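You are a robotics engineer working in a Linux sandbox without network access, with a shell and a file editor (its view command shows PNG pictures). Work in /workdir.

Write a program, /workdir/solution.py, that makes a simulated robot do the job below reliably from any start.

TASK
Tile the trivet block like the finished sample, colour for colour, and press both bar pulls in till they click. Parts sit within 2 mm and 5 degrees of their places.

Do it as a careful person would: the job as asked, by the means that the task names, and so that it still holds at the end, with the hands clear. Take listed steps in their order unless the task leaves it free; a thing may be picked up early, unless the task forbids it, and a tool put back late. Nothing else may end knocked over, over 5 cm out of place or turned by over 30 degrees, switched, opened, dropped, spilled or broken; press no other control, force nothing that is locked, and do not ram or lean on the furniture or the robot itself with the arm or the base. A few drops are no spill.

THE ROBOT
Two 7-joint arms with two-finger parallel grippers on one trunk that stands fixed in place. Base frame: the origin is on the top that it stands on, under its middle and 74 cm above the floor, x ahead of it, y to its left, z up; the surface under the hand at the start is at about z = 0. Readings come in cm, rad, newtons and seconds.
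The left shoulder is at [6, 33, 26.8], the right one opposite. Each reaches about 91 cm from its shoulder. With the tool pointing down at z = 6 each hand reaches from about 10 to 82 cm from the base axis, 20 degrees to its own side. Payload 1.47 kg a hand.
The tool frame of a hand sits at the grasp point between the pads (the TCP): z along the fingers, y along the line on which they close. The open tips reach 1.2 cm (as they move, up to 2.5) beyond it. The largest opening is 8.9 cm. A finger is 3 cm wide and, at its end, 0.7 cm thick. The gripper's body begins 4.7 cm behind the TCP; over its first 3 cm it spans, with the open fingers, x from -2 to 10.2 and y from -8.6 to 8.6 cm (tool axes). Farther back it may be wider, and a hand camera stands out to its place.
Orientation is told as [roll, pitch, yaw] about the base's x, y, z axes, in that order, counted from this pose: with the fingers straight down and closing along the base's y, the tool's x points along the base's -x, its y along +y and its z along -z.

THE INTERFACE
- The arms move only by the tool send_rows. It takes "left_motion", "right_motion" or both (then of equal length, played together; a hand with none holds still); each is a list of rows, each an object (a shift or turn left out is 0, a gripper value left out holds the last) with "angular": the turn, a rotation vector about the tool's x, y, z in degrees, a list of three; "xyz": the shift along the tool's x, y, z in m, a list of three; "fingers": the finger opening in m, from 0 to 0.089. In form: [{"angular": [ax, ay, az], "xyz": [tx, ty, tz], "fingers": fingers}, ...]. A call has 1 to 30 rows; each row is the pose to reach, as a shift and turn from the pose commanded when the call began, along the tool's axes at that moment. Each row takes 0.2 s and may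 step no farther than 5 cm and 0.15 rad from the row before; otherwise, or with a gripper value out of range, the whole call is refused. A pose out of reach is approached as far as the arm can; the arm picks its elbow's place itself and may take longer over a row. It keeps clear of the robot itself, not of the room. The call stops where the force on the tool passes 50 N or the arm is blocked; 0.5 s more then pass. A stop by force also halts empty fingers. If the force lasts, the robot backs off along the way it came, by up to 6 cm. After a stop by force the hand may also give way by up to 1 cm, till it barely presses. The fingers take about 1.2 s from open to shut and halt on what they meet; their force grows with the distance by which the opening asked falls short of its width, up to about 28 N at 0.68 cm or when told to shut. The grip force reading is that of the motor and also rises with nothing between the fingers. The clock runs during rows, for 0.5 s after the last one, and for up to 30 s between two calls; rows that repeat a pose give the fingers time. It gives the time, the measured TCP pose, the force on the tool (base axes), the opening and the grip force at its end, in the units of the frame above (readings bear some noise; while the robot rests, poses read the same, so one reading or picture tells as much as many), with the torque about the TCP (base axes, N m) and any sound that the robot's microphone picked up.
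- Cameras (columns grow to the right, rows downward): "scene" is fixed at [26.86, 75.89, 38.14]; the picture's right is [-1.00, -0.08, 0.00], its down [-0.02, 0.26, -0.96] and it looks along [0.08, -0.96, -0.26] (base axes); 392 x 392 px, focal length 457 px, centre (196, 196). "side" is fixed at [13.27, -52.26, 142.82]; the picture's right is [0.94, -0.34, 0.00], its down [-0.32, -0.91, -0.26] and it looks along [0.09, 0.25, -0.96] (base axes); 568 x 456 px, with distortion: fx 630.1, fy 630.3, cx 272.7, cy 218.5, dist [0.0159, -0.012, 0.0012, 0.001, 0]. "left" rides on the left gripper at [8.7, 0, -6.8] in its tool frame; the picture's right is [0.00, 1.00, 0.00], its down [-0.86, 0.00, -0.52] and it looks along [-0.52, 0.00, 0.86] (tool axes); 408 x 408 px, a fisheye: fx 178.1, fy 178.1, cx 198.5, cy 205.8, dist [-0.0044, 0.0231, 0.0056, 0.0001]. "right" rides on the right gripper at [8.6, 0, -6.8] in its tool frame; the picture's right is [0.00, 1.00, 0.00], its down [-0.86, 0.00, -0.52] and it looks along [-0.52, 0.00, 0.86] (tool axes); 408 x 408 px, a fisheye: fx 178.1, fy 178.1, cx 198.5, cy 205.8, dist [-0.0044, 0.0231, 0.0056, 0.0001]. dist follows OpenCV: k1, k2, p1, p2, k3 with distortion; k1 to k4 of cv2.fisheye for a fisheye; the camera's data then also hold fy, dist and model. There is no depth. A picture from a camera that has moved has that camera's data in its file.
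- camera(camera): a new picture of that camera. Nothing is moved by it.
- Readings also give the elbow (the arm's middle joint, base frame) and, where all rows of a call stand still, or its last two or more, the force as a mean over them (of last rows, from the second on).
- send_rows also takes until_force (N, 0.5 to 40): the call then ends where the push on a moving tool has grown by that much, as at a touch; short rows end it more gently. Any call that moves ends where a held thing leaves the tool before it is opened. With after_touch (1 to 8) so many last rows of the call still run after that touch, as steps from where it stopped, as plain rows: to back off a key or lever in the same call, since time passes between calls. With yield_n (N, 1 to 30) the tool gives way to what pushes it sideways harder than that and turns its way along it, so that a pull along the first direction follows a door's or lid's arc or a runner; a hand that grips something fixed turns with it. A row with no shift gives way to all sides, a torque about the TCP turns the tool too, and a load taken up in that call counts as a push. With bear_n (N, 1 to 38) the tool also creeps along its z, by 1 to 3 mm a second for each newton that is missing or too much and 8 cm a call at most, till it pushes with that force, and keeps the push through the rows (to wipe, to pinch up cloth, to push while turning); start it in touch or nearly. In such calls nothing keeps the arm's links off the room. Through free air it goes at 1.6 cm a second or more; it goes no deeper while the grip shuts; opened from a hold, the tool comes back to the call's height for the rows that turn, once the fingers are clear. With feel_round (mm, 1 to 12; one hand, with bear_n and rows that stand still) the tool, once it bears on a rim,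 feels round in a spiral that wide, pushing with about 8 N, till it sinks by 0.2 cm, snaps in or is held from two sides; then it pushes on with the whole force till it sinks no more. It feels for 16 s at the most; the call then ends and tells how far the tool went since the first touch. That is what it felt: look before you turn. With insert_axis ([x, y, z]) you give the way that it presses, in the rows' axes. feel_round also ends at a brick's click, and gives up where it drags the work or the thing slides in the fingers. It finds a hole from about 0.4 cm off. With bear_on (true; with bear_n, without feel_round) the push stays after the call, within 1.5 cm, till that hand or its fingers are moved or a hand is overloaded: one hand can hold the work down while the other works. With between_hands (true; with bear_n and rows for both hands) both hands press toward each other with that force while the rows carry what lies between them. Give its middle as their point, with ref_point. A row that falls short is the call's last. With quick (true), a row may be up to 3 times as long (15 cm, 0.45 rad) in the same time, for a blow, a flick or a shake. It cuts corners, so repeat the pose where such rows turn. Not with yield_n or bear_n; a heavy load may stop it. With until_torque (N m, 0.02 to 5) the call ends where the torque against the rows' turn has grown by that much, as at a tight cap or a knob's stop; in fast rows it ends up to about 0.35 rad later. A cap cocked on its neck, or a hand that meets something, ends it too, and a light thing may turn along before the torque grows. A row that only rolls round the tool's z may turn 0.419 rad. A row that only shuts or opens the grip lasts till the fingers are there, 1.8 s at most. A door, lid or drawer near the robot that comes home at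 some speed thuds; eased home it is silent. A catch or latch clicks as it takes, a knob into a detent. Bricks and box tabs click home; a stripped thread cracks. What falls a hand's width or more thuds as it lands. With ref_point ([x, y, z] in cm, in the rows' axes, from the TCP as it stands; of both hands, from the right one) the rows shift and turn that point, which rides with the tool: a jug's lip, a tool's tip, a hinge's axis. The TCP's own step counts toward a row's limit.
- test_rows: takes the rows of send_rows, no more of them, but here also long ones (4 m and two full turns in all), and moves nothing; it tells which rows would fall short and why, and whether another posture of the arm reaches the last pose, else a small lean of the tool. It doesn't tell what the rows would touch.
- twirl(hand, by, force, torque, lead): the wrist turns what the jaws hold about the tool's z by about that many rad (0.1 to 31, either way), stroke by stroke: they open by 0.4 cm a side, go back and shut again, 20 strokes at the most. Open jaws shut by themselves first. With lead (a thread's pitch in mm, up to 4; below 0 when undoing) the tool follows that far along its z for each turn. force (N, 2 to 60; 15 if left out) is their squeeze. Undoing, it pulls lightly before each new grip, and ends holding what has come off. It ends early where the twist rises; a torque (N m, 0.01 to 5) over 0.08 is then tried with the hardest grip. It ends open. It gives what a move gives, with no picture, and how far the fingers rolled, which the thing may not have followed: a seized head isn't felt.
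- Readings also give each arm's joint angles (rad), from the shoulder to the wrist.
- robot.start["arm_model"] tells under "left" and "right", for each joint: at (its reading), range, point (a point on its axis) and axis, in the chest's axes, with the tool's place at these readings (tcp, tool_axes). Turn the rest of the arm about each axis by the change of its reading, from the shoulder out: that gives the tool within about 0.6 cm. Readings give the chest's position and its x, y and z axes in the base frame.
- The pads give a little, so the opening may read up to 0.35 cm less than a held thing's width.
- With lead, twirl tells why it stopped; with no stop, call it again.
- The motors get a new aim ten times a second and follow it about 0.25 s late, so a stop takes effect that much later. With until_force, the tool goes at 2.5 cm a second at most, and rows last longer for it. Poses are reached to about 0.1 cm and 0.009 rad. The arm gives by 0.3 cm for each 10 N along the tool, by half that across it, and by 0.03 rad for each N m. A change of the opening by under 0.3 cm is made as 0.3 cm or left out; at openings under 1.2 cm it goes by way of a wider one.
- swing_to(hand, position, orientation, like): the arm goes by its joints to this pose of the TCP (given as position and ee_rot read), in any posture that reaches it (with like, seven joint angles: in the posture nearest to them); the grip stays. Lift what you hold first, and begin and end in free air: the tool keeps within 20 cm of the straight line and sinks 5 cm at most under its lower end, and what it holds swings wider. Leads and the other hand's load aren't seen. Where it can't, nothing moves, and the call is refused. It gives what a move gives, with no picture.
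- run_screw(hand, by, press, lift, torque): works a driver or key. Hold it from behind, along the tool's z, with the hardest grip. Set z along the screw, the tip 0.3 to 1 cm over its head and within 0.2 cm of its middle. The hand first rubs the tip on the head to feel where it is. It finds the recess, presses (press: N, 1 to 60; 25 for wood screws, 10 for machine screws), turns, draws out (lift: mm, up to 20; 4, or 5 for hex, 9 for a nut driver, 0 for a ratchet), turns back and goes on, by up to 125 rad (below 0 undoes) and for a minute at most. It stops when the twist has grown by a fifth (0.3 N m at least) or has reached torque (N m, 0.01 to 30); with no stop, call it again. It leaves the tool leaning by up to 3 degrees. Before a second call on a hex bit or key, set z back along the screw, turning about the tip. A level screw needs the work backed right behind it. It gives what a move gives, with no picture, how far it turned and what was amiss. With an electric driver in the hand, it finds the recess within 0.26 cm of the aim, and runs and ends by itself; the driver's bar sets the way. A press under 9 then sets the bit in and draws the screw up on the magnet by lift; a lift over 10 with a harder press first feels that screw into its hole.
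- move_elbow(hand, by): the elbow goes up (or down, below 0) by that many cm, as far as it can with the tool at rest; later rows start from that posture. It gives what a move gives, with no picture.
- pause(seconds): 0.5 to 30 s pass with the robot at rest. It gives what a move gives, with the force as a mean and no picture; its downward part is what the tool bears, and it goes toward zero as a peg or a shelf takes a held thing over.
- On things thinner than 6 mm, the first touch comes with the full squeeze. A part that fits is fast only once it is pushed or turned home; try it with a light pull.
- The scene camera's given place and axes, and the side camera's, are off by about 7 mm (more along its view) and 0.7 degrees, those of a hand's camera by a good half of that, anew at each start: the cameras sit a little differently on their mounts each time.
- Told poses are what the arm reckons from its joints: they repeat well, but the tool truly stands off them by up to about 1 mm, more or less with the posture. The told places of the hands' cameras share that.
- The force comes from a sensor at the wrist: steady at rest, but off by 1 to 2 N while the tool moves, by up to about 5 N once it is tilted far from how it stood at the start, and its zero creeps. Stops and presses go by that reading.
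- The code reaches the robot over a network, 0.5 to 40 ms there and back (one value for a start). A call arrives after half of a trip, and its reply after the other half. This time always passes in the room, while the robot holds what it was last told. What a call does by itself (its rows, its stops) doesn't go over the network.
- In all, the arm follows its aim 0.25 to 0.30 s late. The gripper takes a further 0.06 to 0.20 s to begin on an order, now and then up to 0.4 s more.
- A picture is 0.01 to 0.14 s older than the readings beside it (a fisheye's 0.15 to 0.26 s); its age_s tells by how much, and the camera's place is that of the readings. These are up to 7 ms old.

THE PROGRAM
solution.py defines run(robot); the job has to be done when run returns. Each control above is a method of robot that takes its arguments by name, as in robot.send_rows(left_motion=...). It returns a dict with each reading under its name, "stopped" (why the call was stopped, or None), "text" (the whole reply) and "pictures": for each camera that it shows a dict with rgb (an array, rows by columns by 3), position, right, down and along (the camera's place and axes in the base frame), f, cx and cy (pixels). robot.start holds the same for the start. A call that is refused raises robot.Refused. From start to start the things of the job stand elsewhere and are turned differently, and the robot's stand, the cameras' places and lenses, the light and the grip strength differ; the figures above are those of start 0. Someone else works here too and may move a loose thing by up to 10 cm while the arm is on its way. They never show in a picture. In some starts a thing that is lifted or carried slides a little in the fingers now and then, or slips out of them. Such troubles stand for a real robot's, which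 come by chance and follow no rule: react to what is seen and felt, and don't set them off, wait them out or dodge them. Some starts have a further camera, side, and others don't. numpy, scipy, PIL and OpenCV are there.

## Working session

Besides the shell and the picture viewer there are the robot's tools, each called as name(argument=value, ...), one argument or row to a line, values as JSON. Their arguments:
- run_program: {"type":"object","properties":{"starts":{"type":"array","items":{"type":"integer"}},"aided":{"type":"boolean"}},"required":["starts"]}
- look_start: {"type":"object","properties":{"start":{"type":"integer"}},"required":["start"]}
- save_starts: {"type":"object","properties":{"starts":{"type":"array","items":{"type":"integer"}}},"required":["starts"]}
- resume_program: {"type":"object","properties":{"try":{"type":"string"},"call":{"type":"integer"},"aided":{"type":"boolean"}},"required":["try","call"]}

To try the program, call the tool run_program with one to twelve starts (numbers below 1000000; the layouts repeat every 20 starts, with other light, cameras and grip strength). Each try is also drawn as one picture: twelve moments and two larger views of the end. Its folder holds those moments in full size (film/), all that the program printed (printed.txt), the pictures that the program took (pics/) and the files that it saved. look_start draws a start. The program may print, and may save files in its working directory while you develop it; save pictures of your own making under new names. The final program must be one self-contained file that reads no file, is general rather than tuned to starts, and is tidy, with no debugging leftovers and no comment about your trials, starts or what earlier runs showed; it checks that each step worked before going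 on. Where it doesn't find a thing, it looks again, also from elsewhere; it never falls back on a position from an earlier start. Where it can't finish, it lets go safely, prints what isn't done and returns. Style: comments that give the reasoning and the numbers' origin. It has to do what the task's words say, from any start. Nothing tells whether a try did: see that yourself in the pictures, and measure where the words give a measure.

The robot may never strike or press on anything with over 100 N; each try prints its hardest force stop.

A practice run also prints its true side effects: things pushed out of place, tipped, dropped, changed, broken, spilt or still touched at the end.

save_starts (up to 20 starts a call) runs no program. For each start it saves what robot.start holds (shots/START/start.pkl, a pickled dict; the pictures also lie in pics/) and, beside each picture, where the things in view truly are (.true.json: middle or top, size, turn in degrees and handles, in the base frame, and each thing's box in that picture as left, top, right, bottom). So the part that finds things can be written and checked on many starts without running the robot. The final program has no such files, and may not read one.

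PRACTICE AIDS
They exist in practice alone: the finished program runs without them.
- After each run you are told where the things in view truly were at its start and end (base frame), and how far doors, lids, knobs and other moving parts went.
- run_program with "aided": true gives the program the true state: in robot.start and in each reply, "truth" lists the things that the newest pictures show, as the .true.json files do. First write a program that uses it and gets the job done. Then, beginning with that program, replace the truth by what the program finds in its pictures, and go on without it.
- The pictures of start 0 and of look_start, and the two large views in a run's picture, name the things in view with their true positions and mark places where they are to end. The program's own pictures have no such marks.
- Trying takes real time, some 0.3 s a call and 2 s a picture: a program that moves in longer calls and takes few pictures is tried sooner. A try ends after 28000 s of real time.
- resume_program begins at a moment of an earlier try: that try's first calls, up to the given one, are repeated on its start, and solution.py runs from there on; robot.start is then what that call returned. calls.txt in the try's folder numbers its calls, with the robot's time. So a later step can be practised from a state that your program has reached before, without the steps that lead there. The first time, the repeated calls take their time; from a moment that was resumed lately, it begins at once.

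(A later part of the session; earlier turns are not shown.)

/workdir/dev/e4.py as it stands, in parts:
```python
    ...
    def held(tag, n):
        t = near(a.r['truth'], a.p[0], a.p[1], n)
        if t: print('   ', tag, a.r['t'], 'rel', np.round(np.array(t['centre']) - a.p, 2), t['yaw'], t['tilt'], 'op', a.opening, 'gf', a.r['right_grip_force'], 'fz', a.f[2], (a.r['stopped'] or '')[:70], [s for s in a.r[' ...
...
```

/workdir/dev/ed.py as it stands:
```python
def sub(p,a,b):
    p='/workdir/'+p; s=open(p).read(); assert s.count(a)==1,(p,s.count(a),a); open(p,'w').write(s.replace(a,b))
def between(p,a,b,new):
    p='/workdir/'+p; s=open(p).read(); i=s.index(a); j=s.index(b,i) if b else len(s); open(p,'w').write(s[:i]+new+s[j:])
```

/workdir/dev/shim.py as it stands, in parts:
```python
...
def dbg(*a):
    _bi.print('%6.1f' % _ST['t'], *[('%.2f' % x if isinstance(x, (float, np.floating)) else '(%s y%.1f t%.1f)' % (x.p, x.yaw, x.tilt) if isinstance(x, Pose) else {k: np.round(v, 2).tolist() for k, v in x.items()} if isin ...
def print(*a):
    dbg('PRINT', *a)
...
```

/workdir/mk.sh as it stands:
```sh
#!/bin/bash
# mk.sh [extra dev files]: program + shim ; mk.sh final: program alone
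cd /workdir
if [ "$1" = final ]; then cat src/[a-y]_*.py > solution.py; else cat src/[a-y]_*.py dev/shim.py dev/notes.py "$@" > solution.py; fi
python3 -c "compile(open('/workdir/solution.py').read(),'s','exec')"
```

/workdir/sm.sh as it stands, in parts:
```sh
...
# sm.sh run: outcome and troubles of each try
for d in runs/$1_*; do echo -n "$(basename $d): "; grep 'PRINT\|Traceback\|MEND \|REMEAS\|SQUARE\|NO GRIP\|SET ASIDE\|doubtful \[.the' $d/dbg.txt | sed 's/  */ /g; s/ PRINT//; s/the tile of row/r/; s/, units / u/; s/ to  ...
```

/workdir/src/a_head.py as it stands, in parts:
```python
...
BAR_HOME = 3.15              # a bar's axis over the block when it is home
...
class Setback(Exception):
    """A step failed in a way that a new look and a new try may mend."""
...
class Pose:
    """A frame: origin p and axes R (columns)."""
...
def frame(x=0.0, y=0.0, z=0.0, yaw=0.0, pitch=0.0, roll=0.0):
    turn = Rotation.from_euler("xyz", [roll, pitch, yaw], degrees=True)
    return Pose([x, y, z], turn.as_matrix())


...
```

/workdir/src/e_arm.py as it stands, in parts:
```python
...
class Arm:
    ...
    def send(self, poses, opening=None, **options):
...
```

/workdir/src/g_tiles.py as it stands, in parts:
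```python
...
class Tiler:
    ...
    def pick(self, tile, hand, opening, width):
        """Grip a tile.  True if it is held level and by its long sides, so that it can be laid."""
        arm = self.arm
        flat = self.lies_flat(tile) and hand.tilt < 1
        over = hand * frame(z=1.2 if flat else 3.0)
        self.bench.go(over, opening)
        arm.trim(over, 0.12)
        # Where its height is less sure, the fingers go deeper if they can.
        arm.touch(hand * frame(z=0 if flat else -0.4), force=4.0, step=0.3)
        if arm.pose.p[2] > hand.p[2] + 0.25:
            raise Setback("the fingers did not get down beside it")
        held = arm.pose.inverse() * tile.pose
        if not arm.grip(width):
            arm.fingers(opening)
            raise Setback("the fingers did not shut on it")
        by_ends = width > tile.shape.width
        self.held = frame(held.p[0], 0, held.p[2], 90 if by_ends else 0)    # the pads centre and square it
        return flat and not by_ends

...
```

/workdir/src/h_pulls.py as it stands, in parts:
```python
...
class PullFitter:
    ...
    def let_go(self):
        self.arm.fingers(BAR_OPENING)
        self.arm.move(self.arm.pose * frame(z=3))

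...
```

run_program(
  starts=[171,162,165,167,173,179],
  aided=true,
)

```text
start 171: the program ran to its end; ended at 469 s after 366 calls; force stops 0; side effects: none; picture: runs/030_start171/film.png
truly, at the start (base frame, cm): trivet block middle [27.2, -20.7, 2.6], turned -90.0 degrees; long tile middle [24.1, -44.7, 1.4], turned -89.0 degrees; square tile middle [24.1, -54.1, 1.4], turned -90.0 degrees; long tile middle [24.2, 3.3, 1.4], turned -92.0 degrees; square tile middle [24.3, 12.7, 1.4], turned -90.0 degrees; medium tile middle [29.6, -43.4, 1.4], turned -92.0 degrees; short tile middle [29.6, -52.8, 1.4], turned -91.0 degrees; medium tile middle [29.7, 2.0, 1.4], turned -88.0 degrees; short tile middle [29.7, 11.4, 1.4], turned -90.0 degrees; medium tile middle [35.1, -43.5, 1.4], turned -88.0 degrees; short tile middle [35.1, -52.9, 1.4], turned -92.0 degrees; medium tile middle [35.2, 1.9, 1.4], turned -89.0 degrees; short tile middle [35.2, 11.3, 1.4], turned -91.0 degrees; medium tile middle [40.6, -43.5, 1.4], turned -88.0 degrees; short tile middle [40.6, -52.9, 1.4], turned -91.0 degrees; medium tile middle [40.7, 1.9, 1.4], turned -92.0 degrees
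truly, at the end (base frame, cm): trivet block middle [27.1, -20.7, 2.6], turned -90.0 degrees; long tile middle [24.1, -44.7, 1.4], turned -89.0 degrees; square tile middle [24.1, -54.1, 1.4], turned -90.0 degrees; long tile middle [24.2, 3.3, 1.4], turned -92.0 degrees; square tile middle [24.3, 12.7, 1.4], turned -90.0 degrees; medium tile middle [29.6, -43.4, 1.4], turned -92.0 degrees; short tile middle [29.6, -52.8, 1.4], turned -91.0 degrees; medium tile middle [29.7, 2.0, 1.4], turned -88.0 degrees; short tile middle [29.7, 11.4, 1.4], turned -90.0 degrees; medium tile middle [35.1, -43.5, 1.4], turned -88.0 degrees; short tile middle [35.1, -52.9, 1.4], turned -92.0 degrees; medium tile middle [35.2, 1.9, 1.4], turned -89.0 degrees; short tile middle [35.2, 11.3, 1.4], turned -91.0 degrees; medium tile middle [40.6, -43.5, 1.4], turned -88.0 degrees; short tile middle [40.6, -52.9, 1.4], turned -91.0 degrees; medium tile middle [40.7, 1.9, 1.4], turned -92.0 degrees

start 162: the program ran to its end; ended at 476 s after 361 calls; force stops 0; side effects: none; picture: runs/030_start162/film.png
truly, at the start (base frame, cm): trivet block middle [27.0, -20.1, 2.6], turned -90.0 degrees; long tile middle [23.9, -44.1, 1.4], turned -89.0 degrees; square tile middle [23.9, -53.5, 1.4], turned -90.0 degrees; long tile middle [24.1, 3.9, 1.4], turned -92.0 degrees; square tile middle [24.2, 13.3, 1.4], turned -90.0 degrees; medium tile middle [29.4, -42.8, 1.4], turned -92.0 degrees; short tile middle [29.4, -52.2, 1.4], turned -91.0 degrees; medium tile middle [29.6, 2.6, 1.4], turned -88.0 degrees; short tile middle [29.6, 12.0, 1.4], turned -90.0 degrees; medium tile middle [34.9, -42.8, 1.4], turned -88.0 degrees; short tile middle [34.9, -52.2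, 1.4], turned -92.0 degrees; medium tile middle [35.1, 2.6, 1.4], turned -89.0 degrees; short tile middle [35.1, 12.0, 1.4], turned -91.0 degrees; medium tile middle [40.4, -42.9, 1.4], turned -88.0 degrees; short tile middle [40.4, -52.3, 1.4], turned -91.0 degrees; medium tile middle [40.6, 2.5, 1.4], turned -92.0 degrees
truly, at the end (base frame, cm): trivet block middle [27.0, -20.1, 2.6], turned -90.0 degrees; long tile middle [23.9, -44.1, 1.4], turned -89.0 degrees; square tile middle [23.9, -53.5, 1.4], turned -90.0 degrees; long tile middle [24.1, 3.9, 1.4], turned -92.0 degrees; square tile middle [24.2, 13.3, 1.4], turned -90.0 degrees; medium tile middle [29.4, -42.8, 1.4], turned -92.0 degrees; short tile middle [29.4, -52.2, 1.4], turned -91.0 degrees; medium tile middle [29.6, 2.6, 1.4], turned -88.0 degrees; short tile middle [29.7, 12.0, 1.4], turned -90.0 degrees; medium tile middle [34.9, -42.8, 1.4], turned -88.0 degrees; short tile middle [34.9, -52.2, 1.4], turned -92.0 degrees; medium tile middle [35.1, 2.6, 1.4], turned -89.0 degrees; short tile middle [35.2, 12.0, 1.4], turned -91.0 degrees; medium tile middle [40.4, -42.9, 1.4], turned -88.0 degrees; short tile middle [40.4, -52.3, 1.4], turned -91.0 degrees; medium tile middle [40.6, 2.5, 1.4], turned -92.0 degrees

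start 165: the program ran to its end; ended at 403 s after 303 calls; force stops 0; side effects: none; picture: runs/030_start165/film.png
truly, at the start (base frame, cm): trivet block middle [27.5, -22.0, 2.6], turned -90.0 degrees; long tile middle [24.5, -46.0, 1.4], turned -89.0 degrees; square tile middle [24.5, -55.4, 1.4], turned -90.0 degrees; long tile middle [24.5, 2.0, 1.4], turned -92.0 degrees; square tile middle [24.5, 11.4, 1.4], turned -90.0 degrees; medium tile middle [30.0, -44.7, 1.4], turned -92.0 degrees; short tile middle [30.0, -54.1, 1.4], turned -91.0 degrees; medium tile middle [30.0, 0.7, 1.4], turned -88.0 degrees; short tile middle [30.0, 10.1, 1.4], turned -90.0 degrees; medium tile middle [35.5, -44.7, 1.4], turned -88.0 degrees; short tile middle [35.5, -54.1, 1.4], turned -92.0 degrees; medium tile middle [35.5, 0.7, 1.4], turned -89.0 degrees; short tile middle [35.5, 10.1, 1.4], turned -91.0 degrees; medium tile middle [41.0, -44.7, 1.4], turned -88.0 degrees; short tile middle [41.0, -54.1, 1.4], turned -91.0 degrees; medium tile middle [41.0, 0.7, 1.4], turned -92.0 degrees
truly, at the end (base frame, cm): trivet block middle [27.5, -22.0, 2.6], turned -90.0 degrees; long tile middle [24.5, -46.0, 1.4], turned -89.0 degrees; square tile middle [24.5, -55.4, 1.4], turned -90.0 degrees; long tile middle [24.5, 2.0, 1.4], turned -92.0 degrees; square tile middle [24.5, 11.4, 1.4], turned -90.0 degrees; medium tile middle [30.0, -44.7, 1.4], turned -92.0 degrees; short tile middle [30.0, -54.1, 1.4], turned -91.0 degrees; medium tile middle [30.0, 0.7, 1.4], turned -88.0 degrees; short tile middle [30.0, 10.1, 1.4], turned -90.0 degrees; medium tile middle [35.5, -44.7, 1.4], turned -88.0 degrees; short tile middle [35.5, -54.1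, 1.4], turned -92.0 degrees; medium tile middle [35.5, 0.7, 1.4], turned -89.0 degrees; short tile middle [35.5, 10.1, 1.4], turned -91.0 degrees; medium tile middle [41.0, -44.7, 1.4], turned -88.0 degrees; short tile middle [41.0, -54.1, 1.4], turned -91.0 degrees; medium tile middle [41.0, 0.7, 1.4], turned -92.0 degrees

start 167: the program ran to its end; ended at 410 s after 306 calls; force stops 0; side effects: none; picture: runs/030_start167/film.png
truly, at the start (base frame, cm): trivet block middle [27.5, -22.0, 2.6], turned -90.0 degrees; long tile middle [24.5, -46.0, 1.4], turned -89.0 degrees; square tile middle [24.5, -55.4, 1.4], turned -90.0 degrees; long tile middle [24.5, 2.0, 1.4], turned -92.0 degrees; square tile middle [24.5, 11.4, 1.4], turned -90.0 degrees; medium tile middle [30.0, -44.7, 1.4], turned -92.0 degrees; short tile middle [30.0, -54.1, 1.4], turned -91.0 degrees; medium tile middle [30.0, 0.7, 1.4], turned -88.0 degrees; short tile middle [30.0, 10.1, 1.4], turned -90.0 degrees; medium tile middle [35.5, -44.7, 1.4], turned -88.0 degrees; short tile middle [35.5, -54.1, 1.4], turned -92.0 degrees; medium tile middle [35.5, 0.7, 1.4], turned -89.0 degrees; short tile middle [35.5, 10.1, 1.4], turned -91.0 degrees; medium tile middle [41.0, -44.7, 1.4], turned -88.0 degrees; short tile middle [41.0, -54.1, 1.4], turned -91.0 degrees; medium tile middle [41.0, 0.7, 1.4], turned -92.0 degrees
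truly, at the end (base frame, cm): trivet block middle [27.5, -22.0, 2.6], turned -90.0 degrees; long tile middle [24.5, -46.0, 1.4], turned -89.0 degrees; square tile middle [24.5, -55.4, 1.4], turned -90.0 degrees; long tile middle [24.5, 2.0, 1.4], turned -92.0 degrees; square tile middle [24.5, 11.4, 1.4], turned -90.0 degrees; medium tile middle [30.0, -44.7, 1.4], turned -92.0 degrees; short tile middle [30.0, -54.1, 1.4], turned -91.0 degrees; medium tile middle [30.0, 0.7, 1.4], turned -88.0 degrees; short tile middle [30.0, 10.1, 1.4], turned -90.0 degrees; medium tile middle [35.5, -44.7, 1.4], turned -88.0 degrees; short tile middle [35.5, -54.1, 1.4], turned -92.0 degrees; medium tile middle [35.5, 0.7, 1.4], turned -89.0 degrees; short tile middle [35.5, 10.1, 1.4], turned -91.0 degrees; medium tile middle [41.0, -44.7, 1.4], turned -88.0 degrees; short tile middle [41.0, -54.1, 1.4], turned -91.0 degrees; medium tile middle [41.0, 0.7, 1.4], turned -92.0 degrees

start 173: the program ran to its end; ended at 408 s after 305 calls; force stops 0; side effects: none; picture: runs/030_start173/film.png
truly, at the start (base frame, cm): trivet block middle [27.5, -22.0, 2.6], turned -90.0 degrees; long tile middle [24.5, -46.0, 1.4], turned -89.0 degrees; square tile middle [24.5, -55.4, 1.4], turned -90.0 degrees; long tile middle [24.5, 2.0, 1.4], turned -92.0 degrees; square tile middle [24.5, 11.4, 1.4], turned -90.0 degrees; medium tile middle [30.0, -44.7, 1.4], turned -92.0 degrees; short tile middle [30.0, -54.1, 1.4], turned -91.0 degrees; medium tile middle [30.0, 0.7, 1.4], turned -88.0 degrees; short tile middle [30.0, 10.1, 1.4], turned -90.0 degrees; medium tile middle [35.5, -44.7, 1.4], turned -88.0 degrees; short tile middle [35.5, -54.1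, 1.4], turned -92.0 degrees; medium tile middle [35.5, 0.7, 1.4], turned -89.0 degrees; short tile middle [35.5, 10.1, 1.4], turned -91.0 degrees; medium tile middle [41.0, -44.7, 1.4], turned -88.0 degrees; short tile middle [41.0, -54.1, 1.4], turned -91.0 degrees; medium tile middle [41.0, 0.7, 1.4], turned -92.0 degrees
truly, at the end (base frame, cm): trivet block middle [27.4, -22.0, 2.6], turned -90.0 degrees; long tile middle [24.5, -46.0, 1.4], turned -89.0 degrees; square tile middle [24.5, -55.4, 1.4], turned -90.0 degrees; long tile middle [24.5, 2.0, 1.4], turned -92.0 degrees; square tile middle [24.5, 11.4, 1.4], turned -90.0 degrees; medium tile middle [30.0, -44.7, 1.4], turned -92.0 degrees; short tile middle [30.0, -54.1, 1.4], turned -91.0 degrees; medium tile middle [30.0, 0.7, 1.4], turned -88.0 degrees; short tile middle [30.0, 10.1, 1.4], turned -90.0 degrees; medium tile middle [35.5, -44.7, 1.4], turned -88.0 degrees; short tile middle [35.5, -54.1, 1.4], turned -92.0 degrees; medium tile middle [35.5, 0.7, 1.4], turned -89.0 degrees; short tile middle [35.5, 10.1, 1.4], turned -91.0 degrees; medium tile middle [41.0, -44.7, 1.4], turned -88.0 degrees; short tile middle [41.0, -54.1, 1.4], turned -91.0 degrees; medium tile middle [41.0, 0.7, 1.4], turned -92.0 degrees

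start 179: the program ran to its end; ended at 215 s after 166 calls; force stops 0; side effects: none; picture: runs/030_start179/film.png
truly, at the start (base frame, cm): trivet block middle [27.5, -22.0, 2.6], turned -90.0 degrees; long tile middle [24.5, -46.0, 1.4], turned -89.0 degrees; square tile middle [24.5, -55.4, 1.4], turned -90.0 degrees; long tile middle [24.5, 2.0, 1.4], turned -92.0 degrees; square tile middle [24.5, 11.4, 1.4], turned -90.0 degrees; medium tile middle [30.0, -44.7, 1.4], turned -92.0 degrees; short tile middle [30.0, -54.1, 1.4], turned -91.0 degrees; medium tile middle [30.0, 0.7, 1.4], turned -88.0 degrees; short tile middle [30.0, 10.1, 1.4], turned -90.0 degrees; medium tile middle [35.5, -44.7, 1.4], turned -88.0 degrees; short tile middle [35.5, -54.1, 1.4], turned -92.0 degrees; medium tile middle [35.5, 0.7, 1.4], turned -89.0 degrees; short tile middle [35.5, 10.1, 1.4], turned -91.0 degrees; medium tile middle [41.0, -44.7, 1.4], turned -88.0 degrees; short tile middle [41.0, -54.1, 1.4], turned -91.0 degrees; medium tile middle [41.0, 0.7, 1.4], turned -92.0 degrees
truly, at the end (base frame, cm): trivet block middle [27.5, -22.0, 2.6], turned -90.0 degrees; long tile middle [24.5, -46.0, 1.4], turned -89.0 degrees; square tile middle [24.5, -55.4, 1.4], turned -90.0 degrees; long tile middle [24.5, 2.0, 1.4], turned -92.0 degrees; square tile middle [24.5, 11.4, 1.4], turned -90.0 degrees; medium tile middle [30.0, -44.7, 1.4], turned -92.0 degrees; short tile middle [30.0, -54.1, 1.4], turned -91.0 degrees; medium tile middle [30.0, 0.7, 1.4], turned -88.0 degrees; short tile middle [30.0, 10.1, 1.4], turned -90.0 degrees; medium tile middle [35.5, -44.7, 1.4], turned -88.0 degrees; short tile middle [35.5, -54.1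, 1.4], turned -92.0 degrees; medium tile middle [35.5, 0.7, 1.4], turned -89.0 degrees; short tile middle [35.5, 10.1, 1.4], turned -91.0 degrees; medium tile middle [41.0, -44.7, 1.4], turned -88.0 degrees; short tile middle [41.0, -54.1, 1.4], turned -91.0 degrees; medium tile middle [41.0, 0.7, 1.4], turned -92.0 degrees
```

```bash
cd /workdir && for s in 171 162 165 167 173 179; do echo == $s; python3 - <<EOF
import re
o=''
for l in open('runs/030_start$s/dbg.txt'):
    w=l.split()
    if len(w)<2: continue
    if w[1]=='MAP0': o+='\n'+' '.join(w[2:])+'\n    '
    elif w[1]=='MAP': o+='%s%s,%s '%('*' if float(w[5])<0.8 else ' ',int(round(float(w[3])*100)),int(round(float(w[4])*100)))
    elif w[1] in('MAPSUM','SETBACK'): o+='\n    '+' '.join(w[1:])
print(o.strip())
EOF
done
```

```text
== 171
-1 slide 0.07 1.00 block [ 0.08 -0.09] 0.03 pic 9
     -31,-1  -28,-1  -16,0  -18,9  -5,1  2,-4  1,-9  9,-2  14,7  25,0  32,-11  -22,-5  -9,-12 *-3,-15  13,-11  27,-18  -19,11  -16,13  10,18  8,9  23,18  -4,-31  -4,-24 *-11,-24 *-6,-19  -6,-7  -3,0  -13,8  -2,14  0,23  -2,23  3,19 
    MAPSUM -1 cx -0.03 1 cy -0.22 2 -4,-15 
1 slide 0.10 0.86 block [ 0.04 -0.05] 0.23 pic 11
     -28,1  -22,-2  -23,-3  -22,-5  -7,-8 *1,-2 *1,9 *16,-2  16,-2  21,8  36,-4  4,-27  0,-30  4,-18 *3,-15 *4,-6 *13,5 *3,7  10,14  3,19  10,28  9,25 
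    MAPSUM 1 cx 0.06 3 cy -0.02 4 5,8
== 162
-1 slide -0.06 1.00 block [-0.02 0.05] 0.22 pic 9
     -33,-4  -27,-6  -19,4 *-22,-3  -9,2 *0,-10 *2,-10 *14,-3  23,6  29,0  29,0  2,-35  0,-27  -1,-27 *5,-8  1,-12  -2,1  -8,4  -5,12  -6,21  -4,27  1,27 
    MAPSUM -1 cx -0.01 4 cy -0.08 1*0,-2 
1 slide -0.14 1.00 block [0.16 0.16] -0.02 pic 11
     -31,6  -31,-10  -23,-7  -10,8  -10,-1  -2,2  6,-1  16,1  16,9  31,-2  28,0  -27,-12  -13,-9  1,-11  14,-20  23,-14  -22,15  -5,18  4,18  13,19  21,11  -1,-32  -5,-33 *2,-14  0,-6  2,-8  1,3  -3,8  1,9  -8,20  -1,28  7,32 
    MAPSUM 1 cx 0 0 cy -0.14 1*1,-9
== 165
-1 slide 0.04 0.71 block [0.1 0.01] 0.05 pic 9
     -27,-7  -27,-1  -17,2 *-15,3 *-11,7 *4,2 *6,-3  18,-2  24,4  25,-2  26,2  -8,-28  -2,-25  -3,-26  -10,-7 *3,-10 *2,1  -4,4  -9,12  -2,15  -3,23  -3,27 
    MAPSUM -1 cx -0.04 4 cy -0.04 2*4,-5 
1 slide -0.03 1.00 block [-0.03 0.03] -0.04 pic 11
     -30,2  -18,3 *-21,-3 *-8,-1  3,3  -1,1  5,1  4,-1  26,6  23,-3  39,9  -9,-34  -14,-23  -20,-16 *-8,-12 *-17,-2  -15,1  -15,5  -14,11  -12,21  -11,22  -20,27 
    MAPSUM 1 cx -0.15 2 cy -0.07 2*-13,-8
== 167
-1 slide 0.04 1.00 block [-0.1 0.01] 0.24 pic 9
     -33,-6 *-27,-1 *-15,-10 *-7,-6  -5,-2  2,-1  -2,-6  6,6  14,2  26,-5  25,2  -8,-31  -21,-23  -23,-23 *-16,-12 *-11,-8 *-25,-6 *-17,11 *-13,7  -18,16  -12,21  -17,31 
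    MAPSUM -1 cx -0.16 3 cy -0.01 5*-17,3 
1 slide -0.03 1.00 block [ 0.01 -0.02] -0.08 pic 11
     -31,2  -23,2 *-18,-2 *-15,-2 *-6,3 *4,-3  9,-1  10,-1  13,-2  23,-3  32,3  -8,-28  -12,-24  -7,-18  1,-10  -10,-8 *-7,4 *-7,7 *-13,7  -7,19  -3,24  -10,25 
    MAPSUM 1 cx -0.09 4 cy 0.06 3 -12,5
== 173
-1 slide 0.04 1.00 block [0.05 0.01] 0.48 pic 9
     -26,5  -27,0 *-19,-5 *-11,0 *-8,1  3,2  16,-4  9,-3  17,1  29,0  33,-3  -13,-36  -5,-25 *-6,-22 *-9,-3  -15,-14  -17,-6  -17,8  -15,12  -6,15  -14,24  -13,26 
    MAPSUM -1 cx -0.13 3 cy -0.12 2 -13,-18 
1 slide -0.07 1.00 block [0.05 0.03] 0.24 pic 11
     -28,-7  -27,-2 *-17,-1 *-12,1 *-2,0  5,2  8,-2  13,0  25,-9  27,2  29,-5  -6,-32  -12,-22  -16,-12  -9,-6 *-1,-9 *-15,0  -13,11  -5,12  -9,13  -12,27  -16,33 
    MAPSUM 1 cx -0.10 3 cy -0.04 2*-6,-1
== 179
SETBACK it slipped out of the fingers
1 slide -0.10 1.00 block [-0. 0.05] 0.12 pic 10
     -29,-4  -26,2  -12,-3 *-4,-3  -10,-6  -6,-1  -2,0  17,4  22,0  20,5  30,-1  -14,-34  -7,-24  -9,-14  -10,-14  -6,-3  -4,-1 *-7,9  -7,8  -5,19  -9,19  -4,27 
    MAPSUM 1 cx -0.04 1 cy 0.09 1 -10,15
```

```bash
cd /workdir && cat > /tmp/e.py <<'EOF'
from ed import *
H='src/h_pulls.py'
between(H,'        pins = self.held * frame(z=-BAR_HOME)','    def measure_held','''        # The holes forgive 0.1 cm, no more than the arm's own error; feeling round finds them from 0.4 cm off.
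        if not self.push_in(home):
            arm.send([arm.pose] * 8, bear_n=8, feel_round=4)
        if not self.push_in(home):
            raise Setback("its pins did not find the holes")
        self.let_go()

    def push_in(self, home):
        """Push lightly and upright while the pull sinks, so that a pin on a hole's edge slips in.  True if it is in."""
        arm, pins = self.arm, self.held([0, 0, -BAR_HOME])
        down, before = home.p[2] + 0.45, math.inf    # the pins slide in freely, all but the last 0.2 cm
        while down < arm.pose.p[2] < before - 0.15:
            before = arm.pose.p[2]
            arm.send([Pose(arm.pose(pins), home.R) * Pose(-pins)] * 8, bear_n=8)
        return arm.pose.p[2] <= down

''')
EOF
cd dev && PYTHONPATH=. python3 /tmp/e.py; cd ..; awk '$1>135 && $1<260' runs/029_start179/dbg.txt | cut -c1-170 | head -24; cat dev/v1.py
```

```text
 138.5    feel -inf
 140.9    NOT IN RACK 30
 148.6    PULL AT 34 0.78 [-17.04  -0.36  -2.38] [-1.    0.    0.05]
 157.0    GRIP False ([-0.04  0.   -4.17] y180.0 t92.9) [-180.     -0.06  -92.85] 2.65 ([-17.04  -0.36  -2.83] y89.7 t0.0) 34
 161.0    NOT IN RACK 35
 168.9    PULL AT 39 0.76 [-17.04  -0.36  -2.45] [-1.    0.01  0.07]
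 178.4    GRIP False ([ 1.22  0.   -4.22] y180.0 t93.8) [-180.      0.31  -93.83] 2.57 ([-17.05  -1.56  -2.91] y89.5 t0.0) 39
 182.3    NOT IN RACK 40
 190.3    PULL AT 44 0.77 [-17.05  -0.37  -2.33] [-1.    0.01  0.03]
 199.5    GRIP False ([ 2.38  0.   -4.1 ] y180.0 t91.5) [-180.      0.27  -91.51] 2.61 ([-17.06  -2.77  -2.79] y89.6 t0.0) 44
 203.5    NOT IN RACK 45
 211.5    PULL AT 49 0.79 [-17.01  -0.36  -2.33] [-1.    0.01  0.04]
 221.0    GRIP False ([-1.15 -0.   -4.1 ] y180.0 t92.0) [-180.     -0.25  -92.03] 2.57 ([-17.01   0.84  -2.79] y89.6 t0.0) 49
 224.9    NOT IN RACK 50
 233.1    PULL AT 54 0.79 [-17.02  -0.37  -2.4 ] [-1.    0.01  0.05]
 240.8    GRIP False ([-2.43  0.   -4.74] y180.0 t93.2) [-180.     -0.07  -93.15] 2.61 ([-17.     2.03  -2.85] y89.5 t0.0) 54
 244.8    NOT IN RACK 55
 252.7    PULL AT 59 0.79 [-17.02  -0.37  -2.36] [-1.    0.01  0.04]
import pickle, sys, numpy as np, cv2
run, start, *idx = sys.argv[1:]
L = pickle.load(open(f'/workdir/runs/{run}_start{start}/log.pkl', 'rb'))
ims = [cv2.resize(np.asarray(L[int(i)]['rgb'])[20:330], None, fx=1.6, fy=1.6, interpolation=cv2.INTER_CUBIC) for i in idx]
while len(ims) % 2: ims.append(ims[0] * 0)
im = np.vstack([np.hstack(ims[k:k + 2]) for k in range(0, len(ims), 2)])
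cv2.imwrite('/workdir/v/v1.png', im[..., ::-1])
```

```bash
cd /workdir && python3 dev/v1.py 029 179 33 34
```

```text
(no output)
```

View /workdir/v/v1.png

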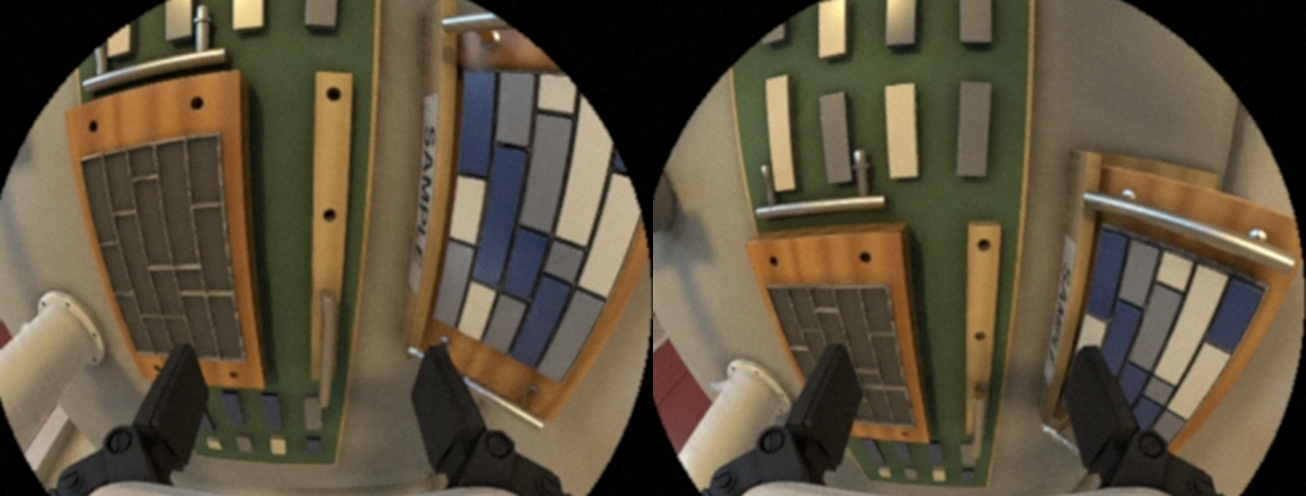

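```bash
cd /workdir && sed -i '/if _RNG.random() < 2:/,+2d' dev/x2.py && sed -i 's/    order = sorted(bench.pockets.*/    try:\n        lay_tiles(bench)\n        for end in (-1, 1): PullFitter(bench, end).fit()\n    except GiveUp as e: dbg("GIVEUP", e)\n    withdraw(bench); report(bench)/; /for pocket in \[pocket for pocket in order/d; /^    bench.doubtful_pockets()/d; /^    for end in (-1, 1): PullFitter/d' dev/x2.py && tail -14 dev/x2.py && ./mk.sh dev/x2.py
```

```text
    return _place(self, tile, pocket)
Tiler.place = _place2
MIX = (0.7, 1.0)
def experiment(robot):
    global _RNG
    _RNG = np.random.default_rng(int(np.asarray(robot.start['pictures']['right']['rgb']).sum()) + SEED)
    bench = Bench(robot); left = Arm(robot, 'left'); left.follow(frame(30, 42, max(left.pose.p[2], 30)))
    survey(bench); tiler = Tiler(bench)
    try:
        lay_tiles(bench)
        for end in (-1, 1): PullFitter(bench, end).fit()
    except GiveUp as e: dbg("GIVEUP", e)
    withdraw(bench); report(bench)
SEED = 0
```

run_program(
  starts=[182,183,184,185,186,187],
  aided=true,
)

```text
start 182: the program ran to its end; ended at 1208 s after 657 calls; force stops 0; side effects: none; picture: runs/031_start182/film.png
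truly, at the start (base frame, cm): trivet block middle [27.0, -20.1, 2.6], turned -90.0 degrees; long tile middle [23.9, -44.1, 1.4], turned -89.0 degrees; square tile middle [23.9, -53.5, 1.4], turned -90.0 degrees; long tile middle [24.1, 3.9, 1.4], turned -92.0 degrees; square tile middle [24.2, 13.3, 1.4], turned -90.0 degrees; medium tile middle [29.4, -42.8, 1.4], turned -92.0 degrees; short tile middle [29.4, -52.2, 1.4], turned -91.0 degrees; medium tile middle [29.6, 2.6, 1.4], turned -88.0 degrees; short tile middle [29.6, 12.0, 1.4], turned -90.0 degrees; medium tile middle [34.9, -42.8, 1.4], turned -88.0 degrees; short tile middle [34.9, -52.2, 1.4], turned -92.0 degrees; medium tile middle [35.1, 2.6, 1.4], turned -89.0 degrees; short tile middle [35.1, 12.0, 1.4], turned -91.0 degrees; medium tile middle [40.4, -42.9, 1.4], turned -88.0 degrees; short tile middle [40.4, -52.3, 1.4], turned -91.0 degrees; medium tile middle [40.6, 2.5, 1.4], turned -92.0 degrees
truly, at the end (base frame, cm): trivet block middle [27.0, -20.1, 2.6], turned -90.0 degrees; long tile middle [24.4, -20.1, 4.4], turned -90.0 degrees; square tile middle [27.1, -11.0, 4.4], turned -1.0 degrees; long tile middle [29.6, -15.0, 4.4], turned -90.0 degrees; square tile middle [29.6, -21.4, 4.4], turned -90.0 degrees; medium tile middle [21.9, -13.6, 4.4], turned -90.0 degrees; short tile middle [27.0, -27.9, 4.4], turned -89.0 degrees; medium tile middle [27.0, -16.2, 4.4], turned -91.0 degrees; short tile middle [21.8, -20.0, 4.4], turned 90.0 degrees; medium tile middle [29.6, -26.6, 4.4], turned -90.0 degrees; short tile middle [24.4, -27.9, 4.4], turned -90.0 degrees; medium tile middle [32.3, -18.8, 4.4], turned -90.0 degrees; short tile middle [32.3, -12.3, 4.4], turned -90.0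 degrees; medium tile middle [21.8, -26.6, 4.4], turned -90.0 degrees; short tile middle [27.1, -22.7, 4.4], turned -90.0 degrees; medium tile middle [32.2, -26.6, 4.4], turned -90.0 degrees

start 183: the program ran to its end; ended at 1270 s after 702 calls; force stops 0; side effects: none; picture: runs/031_start183/film.png
truly, at the start (base frame, cm): trivet block middle [27.3, -20.9, 2.6], turned -90.0 degrees; long tile middle [24.5, -44.9, 1.4], turned -89.0 degrees; square tile middle [24.5, -54.3, 1.4], turned -90.0 degrees; long tile middle [24.2, 3.1, 1.4], turned -92.0 degrees; square tile middle [24.1, 12.5, 1.4], turned -90.0 degrees; medium tile middle [29.9, -43.6, 1.4], turned -92.0 degrees; short tile middle [30.0, -53.0, 1.4], turned -91.0 degrees; medium tile middle [29.7, 1.8, 1.4], turned -88.0 degrees; short tile middle [29.6, 11.2, 1.4], turned -90.0 degrees; medium tile middle [35.4, -43.5, 1.4], turned -88.0 degrees; short tile middle [35.5, -52.9, 1.4], turned -92.0 degrees; medium tile middle [35.2, 1.8, 1.4], turned -89.0 degrees; short tile middle [35.1, 11.2, 1.4], turned -91.0 degrees; medium tile middle [40.9, -43.5, 1.4], turned -88.0 degrees; short tile middle [41.0, -52.9, 1.4], turned -91.0 degrees; medium tile middle [40.7, 1.9, 1.4], turned -92.0 degrees
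truly, at the end (base frame, cm): trivet block middle [27.3, -20.9, 2.6], turned -90.0 degrees; long tile middle [24.8, -20.9, 4.4], turned -90.0 degrees; square tile middle [27.3, -11.8, 4.4], turned -90.0 degrees; long tile middle [29.9, -15.6, 4.4], turned -90.0 degrees; square tile middle [29.9, -22.2, 4.4], turned -89.0 degrees; medium tile middle [22.1, -14.4, 4.4], turned -89.0 degrees; short tile middle [24.7, -13.1, 4.4], turned -89.0 degrees; medium tile middle [27.3, -17.0, 4.4], turned -89.0 degrees; short tile middle [22.2, -21.0, 4.4], turned -90.0 degrees; medium tile middle [30.0, -27.3, 4.4], turned -90.0 degrees; short tile middle [24.8, -28.7, 4.4], turned -89.0 degrees; medium tile middle [32.6, -19.6, 4.4], turned -90.0 degrees; short tile middle [27.4, -23.5, 4.4], turned -90.0 degrees; medium tile middle [22.2, -27.4, 4.4], turned -90.0 degrees; short tile middle [32.5, -13.1, 4.4], turned -89.0 degrees; medium tile middle [32.6, -27.4, 4.4], turned -90.0 degrees

start 184: the program ran to its end; ended at 1214 s after 673 calls; force stops 0; side effects: none; picture: runs/031_start184/film.png
truly, at the start (base frame, cm): trivet block middle [27.5, -22.0, 2.6], turned -90.0 degrees; long tile middle [24.5, -46.0, 1.4], turned -89.0 degrees; square tile middle [24.5, -55.4, 1.4], turned -90.0 degrees; long tile middle [24.5, 2.0, 1.4], turned -92.0 degrees; square tile middle [24.5, 11.4, 1.4], turned -90.0 degrees; medium tile middle [30.0, -44.7, 1.4], turned -92.0 degrees; short tile middle [30.0, -54.1, 1.4], turned -91.0 degrees; medium tile middle [30.0, 0.7, 1.4], turned -88.0 degrees; short tile middle [30.0, 10.1, 1.4], turned -90.0 degrees; medium tile middle [35.5, -44.7, 1.4], turned -88.0 degrees; short tile middle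 [35.5, -54.1, 1.4], turned -92.0 degrees; medium tile middle [35.5, 0.7, 1.4], turned -89.0 degrees; short tile middle [35.5, 10.1, 1.4], turned -91.0 degrees; medium tile middle [41.0, -44.7, 1.4], turned -88.0 degrees; short tile middle [41.0, -54.1, 1.4], turned -91.0 degrees; medium tile middle [41.0, 0.7, 1.4], turned -92.0 degrees
truly, at the end (base frame, cm): trivet block middle [27.5, -22.0, 2.6], turned -90.0 degrees; long tile middle [25.0, -22.0, 4.4], turned -90.0 degrees; square tile middle [27.5, -12.9, 4.4], turned -180.0 degrees; long tile middle [30.1, -16.8, 4.4], turned -90.0 degrees; square tile middle [30.1, -23.3, 4.4], turned -90.0 degrees; medium tile middle [22.4, -15.5, 4.4], turned -90.0 degrees; short tile middle [24.9, -14.2, 4.4], turned -90.0 degrees; medium tile middle [27.5, -18.1, 4.4], turned -90.0 degrees; short tile middle [22.3, -22.0, 4.4], turned -90.0 degrees; medium tile middle [30.1, -28.5, 4.4], turned -90.0 degrees; short tile middle [24.9, -29.8, 4.4], turned -90.0 degrees; medium tile middle [32.8, -20.7, 4.4], turned -90.0 degrees; short tile middle [32.7, -14.2, 4.4], turned -90.0 degrees; medium tile middle [22.3, -28.5, 4.4], turned -90.0 degrees; short tile middle [27.6, -24.6, 4.4], turned -90.0 degrees; medium tile middle [32.7, -28.5, 4.4], turned -90.0 degrees

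start 185: the program ran to its end; ended at 1047 s after 598 calls; force stops 0; side effects: none; picture: runs/031_start185/film.png
truly, at the start (base frame, cm): trivet block middle [27.5, -22.0, 2.6], turned -90.0 degrees; long tile middle [24.5, -46.0, 1.4], turned -89.0 degrees; square tile middle [24.5, -55.4, 1.4], turned -90.0 degrees; long tile middle [24.5, 2.0, 1.4], turned -92.0 degrees; square tile middle [24.5, 11.4, 1.4], turned -90.0 degrees; medium tile middle [30.0, -44.7, 1.4], turned -92.0 degrees; short tile middle [30.0, -54.1, 1.4], turned -91.0 degrees; medium tile middle [30.0, 0.7, 1.4], turned -88.0 degrees; short tile middle [30.0, 10.1, 1.4], turned -90.0 degrees; medium tile middle [35.5, -44.7, 1.4], turned -88.0 degrees; short tile middle [35.5, -54.1, 1.4], turned -92.0 degrees; medium tile middle [35.5, 0.7, 1.4], turned -89.0 degrees; short tile middle [35.5, 10.1, 1.4], turned -91.0 degrees; medium tile middle [41.0, -44.7, 1.4], turned -88.0 degrees; short tile middle [41.0, -54.1, 1.4], turned -91.0 degrees; medium tile middle [41.0, 0.7, 1.4], turned -92.0 degrees
truly, at the end (base frame, cm): trivet block middle [27.5, -22.0, 2.6], turned -90.0 degrees; long tile middle [24.9, -22.0, 4.4], turned -90.0 degrees; square tile middle [27.5, -12.9, 4.4], turned -91.0 degrees; long tile middle [30.1, -16.8, 4.4], turned -90.0 degrees; square tile middle [30.1, -23.3, 4.4], turned -89.0 degrees; medium tile middle [22.3, -15.5, 4.4], turned -90.0 degrees; short tile middle [27.5, -29.8, 4.4], turned -89.0 degrees; medium tile middle [27.5, -18.1, 4.4], turned -90.0 degrees; short tile middle [22.4, -22.0, 4.4], turned -90.0 degrees; medium tile middle [30.1, -28.5, 4.4], turned -90.0 degrees; short tile middle [25.0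, -29.8, 4.4], turned -90.0 degrees; medium tile middle [32.7, -20.7, 4.4], turned -90.0 degrees; short tile middle [27.5, -24.6, 4.4], turned -90.0 degrees; medium tile middle [32.8, -28.5, 4.4], turned -90.0 degrees; short tile middle [32.8, -14.2, 4.4], turned 90.0 degrees; medium tile middle [22.3, -28.4, 4.4], turned -90.0 degrees

start 186: the program ran to its end; ended at 1102 s after 629 calls; force stops 0; side effects: none; picture: runs/031_start186/film.png
truly, at the start (base frame, cm): trivet block middle [27.5, -22.0, 2.6], turned -90.0 degrees; long tile middle [24.5, -46.0, 1.4], turned -89.0 degrees; square tile middle [24.5, -55.4, 1.4], turned -90.0 degrees; long tile middle [24.5, 2.0, 1.4], turned -92.0 degrees; square tile middle [24.5, 11.4, 1.4], turned -90.0 degrees; medium tile middle [30.0, -44.7, 1.4], turned -92.0 degrees; short tile middle [30.0, -54.1, 1.4], turned -91.0 degrees; medium tile middle [30.0, 0.7, 1.4], turned -88.0 degrees; short tile middle [30.0, 10.1, 1.4], turned -90.0 degrees; medium tile middle [35.5, -44.7, 1.4], turned -88.0 degrees; short tile middle [35.5, -54.1, 1.4], turned -92.0 degrees; medium tile middle [35.5, 0.7, 1.4], turned -89.0 degrees; short tile middle [35.5, 10.1, 1.4], turned -91.0 degrees; medium tile middle [41.0, -44.7, 1.4], turned -88.0 degrees; short tile middle [41.0, -54.1, 1.4], turned -91.0 degrees; medium tile middle [41.0, 0.7, 1.4], turned -92.0 degrees
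truly, at the end (base frame, cm): trivet block middle [27.5, -22.0, 2.6], turned -90.0 degrees; long tile middle [24.9, -22.0, 4.4], turned -90.0 degrees; square tile middle [27.6, -12.9, 4.4], turned 0.0 degrees; long tile middle [30.1, -16.8, 4.4], turned -90.0 degrees; square tile middle [30.1, -23.3, 4.4], turned -89.0 degrees; medium tile middle [22.3, -15.5, 4.4], turned -90.0 degrees; short tile middle [27.6, -29.8, 4.4], turned -90.0 degrees; medium tile middle [32.7, -28.5, 4.4], turned -90.0 degrees; short tile middle [24.9, -29.8, 4.4], turned -90.0 degrees; medium tile middle [30.1, -28.5, 4.4], turned -90.0 degrees; short tile middle [22.4, -22.0, 4.4], turned -90.0 degrees; medium tile middle [32.8, -20.7, 4.4], turned -90.0 degrees; short tile middle [27.6, -24.6, 4.4], turned -90.0 degrees; medium tile middle [22.3, -28.5, 4.4], turned -90.0 degrees; short tile middle [32.8, -14.2, 4.4], turned -90.0 degrees; medium tile middle [27.5, -18.1, 4.4], turned -90.0 degrees

start 187: the program ran to its end; ended at 1242 s after 670 calls; force stops 1, the hardest at 50 N; side effects: none; picture: runs/031_start187/film.png
truly, at the start (base frame, cm): trivet block middle [27.5, -22.0, 2.6], turned -90.0 degrees; long tile middle [24.5, -46.0, 1.4], turned -89.0 degrees; square tile middle [24.5, -55.4, 1.4], turned -90.0 degrees; long tile middle [24.5, 2.0, 1.4], turned -92.0 degrees; square tile middle [24.5, 11.4, 1.4], turned -90.0 degrees; medium tile middle [30.0, -44.7, 1.4], turned -92.0 degrees; short tile middle [30.0, -54.1, 1.4], turned -91.0 degrees; medium tile middle [30.0, 0.7, 1.4], turned -88.0 degrees; short tile middle [30.0, 10.1, 1.4], turned -90.0 degrees; medium tile middle [35.5, -44.7, 1.4], turned -88.0 degrees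; short tile middle [35.5, -54.1, 1.4], turned -92.0 degrees; medium tile middle [35.5, 0.7, 1.4], turned -89.0 degrees; short tile middle [35.5, 10.1, 1.4], turned -91.0 degrees; medium tile middle [41.0, -44.7, 1.4], turned -88.0 degrees; short tile middle [41.0, -54.1, 1.4], turned -91.0 degrees; medium tile middle [41.0, 0.7, 1.4], turned -92.0 degrees
truly, at the end (base frame, cm): trivet block middle [27.5, -22.0, 2.6], turned -90.0 degrees; long tile middle [24.9, -22.0, 4.4], turned -90.0 degrees; square tile middle [27.4, -12.8, 4.4], turned 90.0 degrees; long tile middle [30.1, -16.8, 4.4], turned -90.0 degrees; square tile middle [30.0, -23.3, 4.4], turned -90.0 degrees; medium tile middle [22.3, -15.5, 4.4], turned -90.0 degrees; short tile middle [27.5, -29.8, 4.4], turned -90.0 degrees; medium tile middle [22.3, -28.5, 4.4], turned -90.0 degrees; short tile middle [24.9, -29.8, 4.4], turned -90.0 degrees; medium tile middle [30.1, -28.5, 4.4], turned -89.0 degrees; short tile middle [22.3, -22.0, 4.4], turned -90.0 degrees; medium tile middle [32.7, -20.7, 4.4], turned -90.0 degrees; short tile middle [27.5, -24.6, 4.4], turned -91.0 degrees; medium tile middle [32.7, -28.4, 4.4], turned -90.0 degrees; short tile middle [32.7, -14.2, 4.4], turned -90.0 degrees; medium tile middle [27.4, -18.1, 4.4], turned -90.0 degrees
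```

```bash
cd /workdir; for d in runs/031_*; do echo -n "$(basename $d): "; grep 'PRINT\|Traceback\|REMEAS\|GIVEUP\|doubtful \[.the' $d/dbg.txt | grep -v injected | sed 's/  */ /g; s/ PRINT//; s/the tile of row/r/; s/, units / u/; s/ to /-/; s/it slipped out of the fingers/SLIP/; s/the fingers did not shut on it/NOSHUT/; s/All tiles are laid.*/DONE/' | tr '\n' ';' | cut -c1-500; echo; done; grep -B12 -A10 "STOPPED.*force\|STOPPED.*50" runs/031_start187/dbg.txt | cut -c1-200 | head -50
```

```text
031_start182:  266.0 r 3 u7-8: NOSHUT;1207.8 DONE;

031_start183: 1269.6 DONE;

031_start184:  470.8 r 1 u6-8: SLIP; 874.0 r 2 u7-8: SLIP;1045.5 r 4 u6-8: SLIP;1214.2 DONE;

031_start185:  407.6 r 1 u6-8: SLIP; 565.2 r 5 u6-8: SLIP;1046.6 DONE;

031_start186: 1102.3 DONE;

031_start187:  430.1 r 1 u6-8: SLIP; 764.6 r 4 u1-4: NOSHUT; 791.0 r 4 u1-4: NOSHUT; 836.7 r 4 u1-4: NOSHUT; 863.5 r 4 u1-4: NOSHUT; 890.4 r 4 u1-4: NOSHUT;1242.3 DONE;

 373.0    held 48 ([ 0.06 -0.   -2.01] y0.0 t0.3) err [ 0.03  0.01 -0.06] dyaw -0.2 tilt 0 prior err [ 0.03  0.04 -0.06] dyaw -0.2 tilt 0
 373.0    blockcheck [ 0.01 -0.  ] -0.02
 377.7    let_go ([ 22.35 -21.87   7.08] y-90.2 t0.1) over block 3.19 [-0.1, -0.2, -0.5]
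 383.9    feel -0.03
 383.9 --- the tile of row 1, units 6 to 8 [74. 76. 84.] [82. 75. 69.] ([30.02  0.77  1.89] y-88.1 t0.0) call 215
 386.0    sight True 49 ([30.05  0.79  1.89] y-88.1 t0.0) err [ 0.05  0.09 -0.01] dyaw -0.1 tilt 0
 391.0    pick True ([-0.02  0.   -2.1 ] y0.0 t0.0) 3.80 2.18 err [ 0.1   0.09 -0.02] dyaw -0.4 tilt 0
 395.5    INJECT drop at [ 6.54 -5.11  5.63]
 395.5 PRINT the tile of row 1, units 6 to 8: injected
 406.6    SEARCH 52 ([ 6.57 -2.34  1.58] y-2.6 t22.3)  err [-0.22  0.01 -0.13] dyaw -0.7 tilt 23
 422.8    pick False ([-0.    0.   -1.86] y0.0 t0.0) 3.80 2.38 err [-0.02 -0.03 -0.01] dyaw -0.7 tilt 22
 422.8    SET ASIDE
 430.1    STOPPED stopped in row 20 (right hand): the force on the tool passed its limit at 50 N (the readings are from after the stop); the commanded pose is now the measured on
 430.1 PRINT the tile of row 1, units 6 to 8: it slipped out of the fingers
 430.1    MEND ([ 29.94 -44.69   4.39] y-91.6 t0.5) [-8.6, -53.31, 43.0] [ 0.7 -1.  -1.4  2.8 -1.2  1.1 -1.1] keep_posture
 434.2    MENDED ([ 35.32 -16.96  33.27] y0.0 t0.1) [2.39, -43.91, 54.29] [ 1.1 -0.6 -0.4  2.2 -0.2  1.5 -2.4]
 440.7    SEARCH 55 ([22.64  2.24 -2.  ] y-2.3 t0.0)  err [-0.05 -0.07 -0.01] dyaw -0.4 tilt 0
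 452.4    pick True ([-1.47  0.   -2.06] y0.0 t0.0) 3.80 2.18 err [ 0.06 -0.08 -0.02] dyaw -0.3 tilt 0
 456.3    held 56 ([-1.5  -0.04 -1.88] y-0.0 t2.7) err [-0.06  0.05  0.1 ] dyaw -0.2 tilt 0 prior err [-0.02  0.02 -0.08] dyaw -0.2 tilt 0
 456.3    blockcheck [-0.01 -0.02] -0.14
 461.3    let_go ([ 22.24 -29.95   6.91] y-90.2 t0.3) over block 3.02 [-0.3, -0.3, 0.3]
 468.4    feel -0.05
 468.4 --- the tile of row 5, units 1 to 2 [39. 45. 69.] [33. 34. 40.] ([ 40.95 -54.16   1.89] y-91.0 t0.0) call 253
```

```bash
cd /workdir && awk '$0 ~ /42[0-9]\.[0-9]|430\.[0-9]/' runs/031_start187/calls.txt | cut -c1-330 | head; awk '$1>740 && $1<960' runs/031_start187/dbg.txt | cut -c1-170 | head -50
```

```text
229 421.4 s send_rows
230 422.8 s send_rows
231 425.6 s send_rows
232 430.1 s send_rows
 742.2    INJECT drop at [-5.1   2.58  4.51]
 742.2 PRINT the tile of row 4, units 1 to 4: injected
 746.9    SEARCH 89 ([-5.16  1.18  1.64] y-0.0 t52.1) EDGE err [-0.79  0.03  0.13] dyaw -0.1 tilt 34
 764.6    pick raised Setback('the fingers did not shut on it') ([-0.12  0.15  0.21] y-0.1 t0.4) [-0.3, -0.3, -0.3]
 764.6 PRINT the tile of row 4, units 1 to 4: the fingers did not shut on it
 771.3    SEARCH 92 ([-5.2   1.04  2.15] y-0.1 t27.0) EDGE err [-0.43 -0.03  0.44] dyaw -0.1 tilt 62
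 791.0    pick raised Setback('the fingers did not shut on it') ([-0.07  0.24 -0.1 ] y-0.2 t0.7) [-0.7, -0.2, -0.4]
 791.0 PRINT the tile of row 4, units 1 to 4: the fingers did not shut on it
 797.7      round 95 -5.20 1.04 0.69 ([-5.2   0.99  2.24] y-0.0 t27.7)
 816.8    SEARCH 98 ([-5.22  1.03  2.13] y-0.1 t26.5) EDGE err [-0.43 -0.01  0.42] dyaw -0.1 tilt 61
 836.7    pick raised Setback('the fingers did not shut on it') ([-0.04  0.33 -0.14] y-0.4 t0.8) [-0.6, -0.1, -0.4]
 836.7 PRINT the tile of row 4, units 1 to 4: the fingers did not shut on it
 843.4    SEARCH 101 ([-5.21  1.03  2.12] y-0.0 t27.2) EDGE err [-0.44 -0.02  0.41] dyaw -0.1 tilt 61
 863.5    pick raised Setback('the fingers did not shut on it') ([-0.02  0.33 -0.16] y-0.1 t0.7) [-0.5, -0.1, -0.4]
 863.5 PRINT the tile of row 4, units 1 to 4: the fingers did not shut on it
 870.4    SEARCH 104 ([-5.23  1.03  2.13] y0.0 t26.5) EDGE err [-0.43 -0.    0.42] dyaw -0.0 tilt 62
 890.4    pick raised Setback('the fingers did not shut on it') ([-0.01  0.35 -0.18] y-0.1 t0.7) [-0.4, -0.1, -0.4]
 890.4 PRINT the tile of row 4, units 1 to 4: the fingers did not shut on it
 897.1    SEARCH 107 ([-5.18  2.08  2.19] y0.2 t0.7) EDGE err [0.02 0.05 0.58] dyaw 0.2 tilt 90
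 914.4    pick False ([-0.02  0.   -1.6 ] y0.0 t0.0) 2.60 1.01 err [0.01 0.05 0.58] dyaw 0.2 tilt 88
 914.4    SET ASIDE
 922.6    bar touch ([35.51 10.21  4.72] y-91.0 t0.2) -3.82
 922.6    let_go ([35.51 10.21  4.72] y-91.0 t0.2) over block 0.83 [-0.5, 0.5, -0.2]
 931.9    MEND ([36.07 10.18  6.69] y-91.0 t0.2) [12.5, -17.6, 51.4] [ 1.3  0.4 -0.3  2.   0.2  0.7 -0.7] keep_posture
 936.4    MENDED ([ 35.31 -17.03  33.29] y-0.1 t0.1) [2.29, -43.91, 54.29] [ 1.1 -0.6 -0.4  2.2 -0.2  1.5 -2.4]
 942.9    SEARCH 110 ([-32.11   9.55  -2.  ] y-1.1 t0.0)  err [ 0.01  0.07 -0.01] dyaw -0.1 tilt 180
 955.4    pick True ([-0.    0.   -2.05] y0.0 t0.0) 3.80 2.18 err [ 0.12  0.06 -0.01] dyaw -0.3 tilt 180
```

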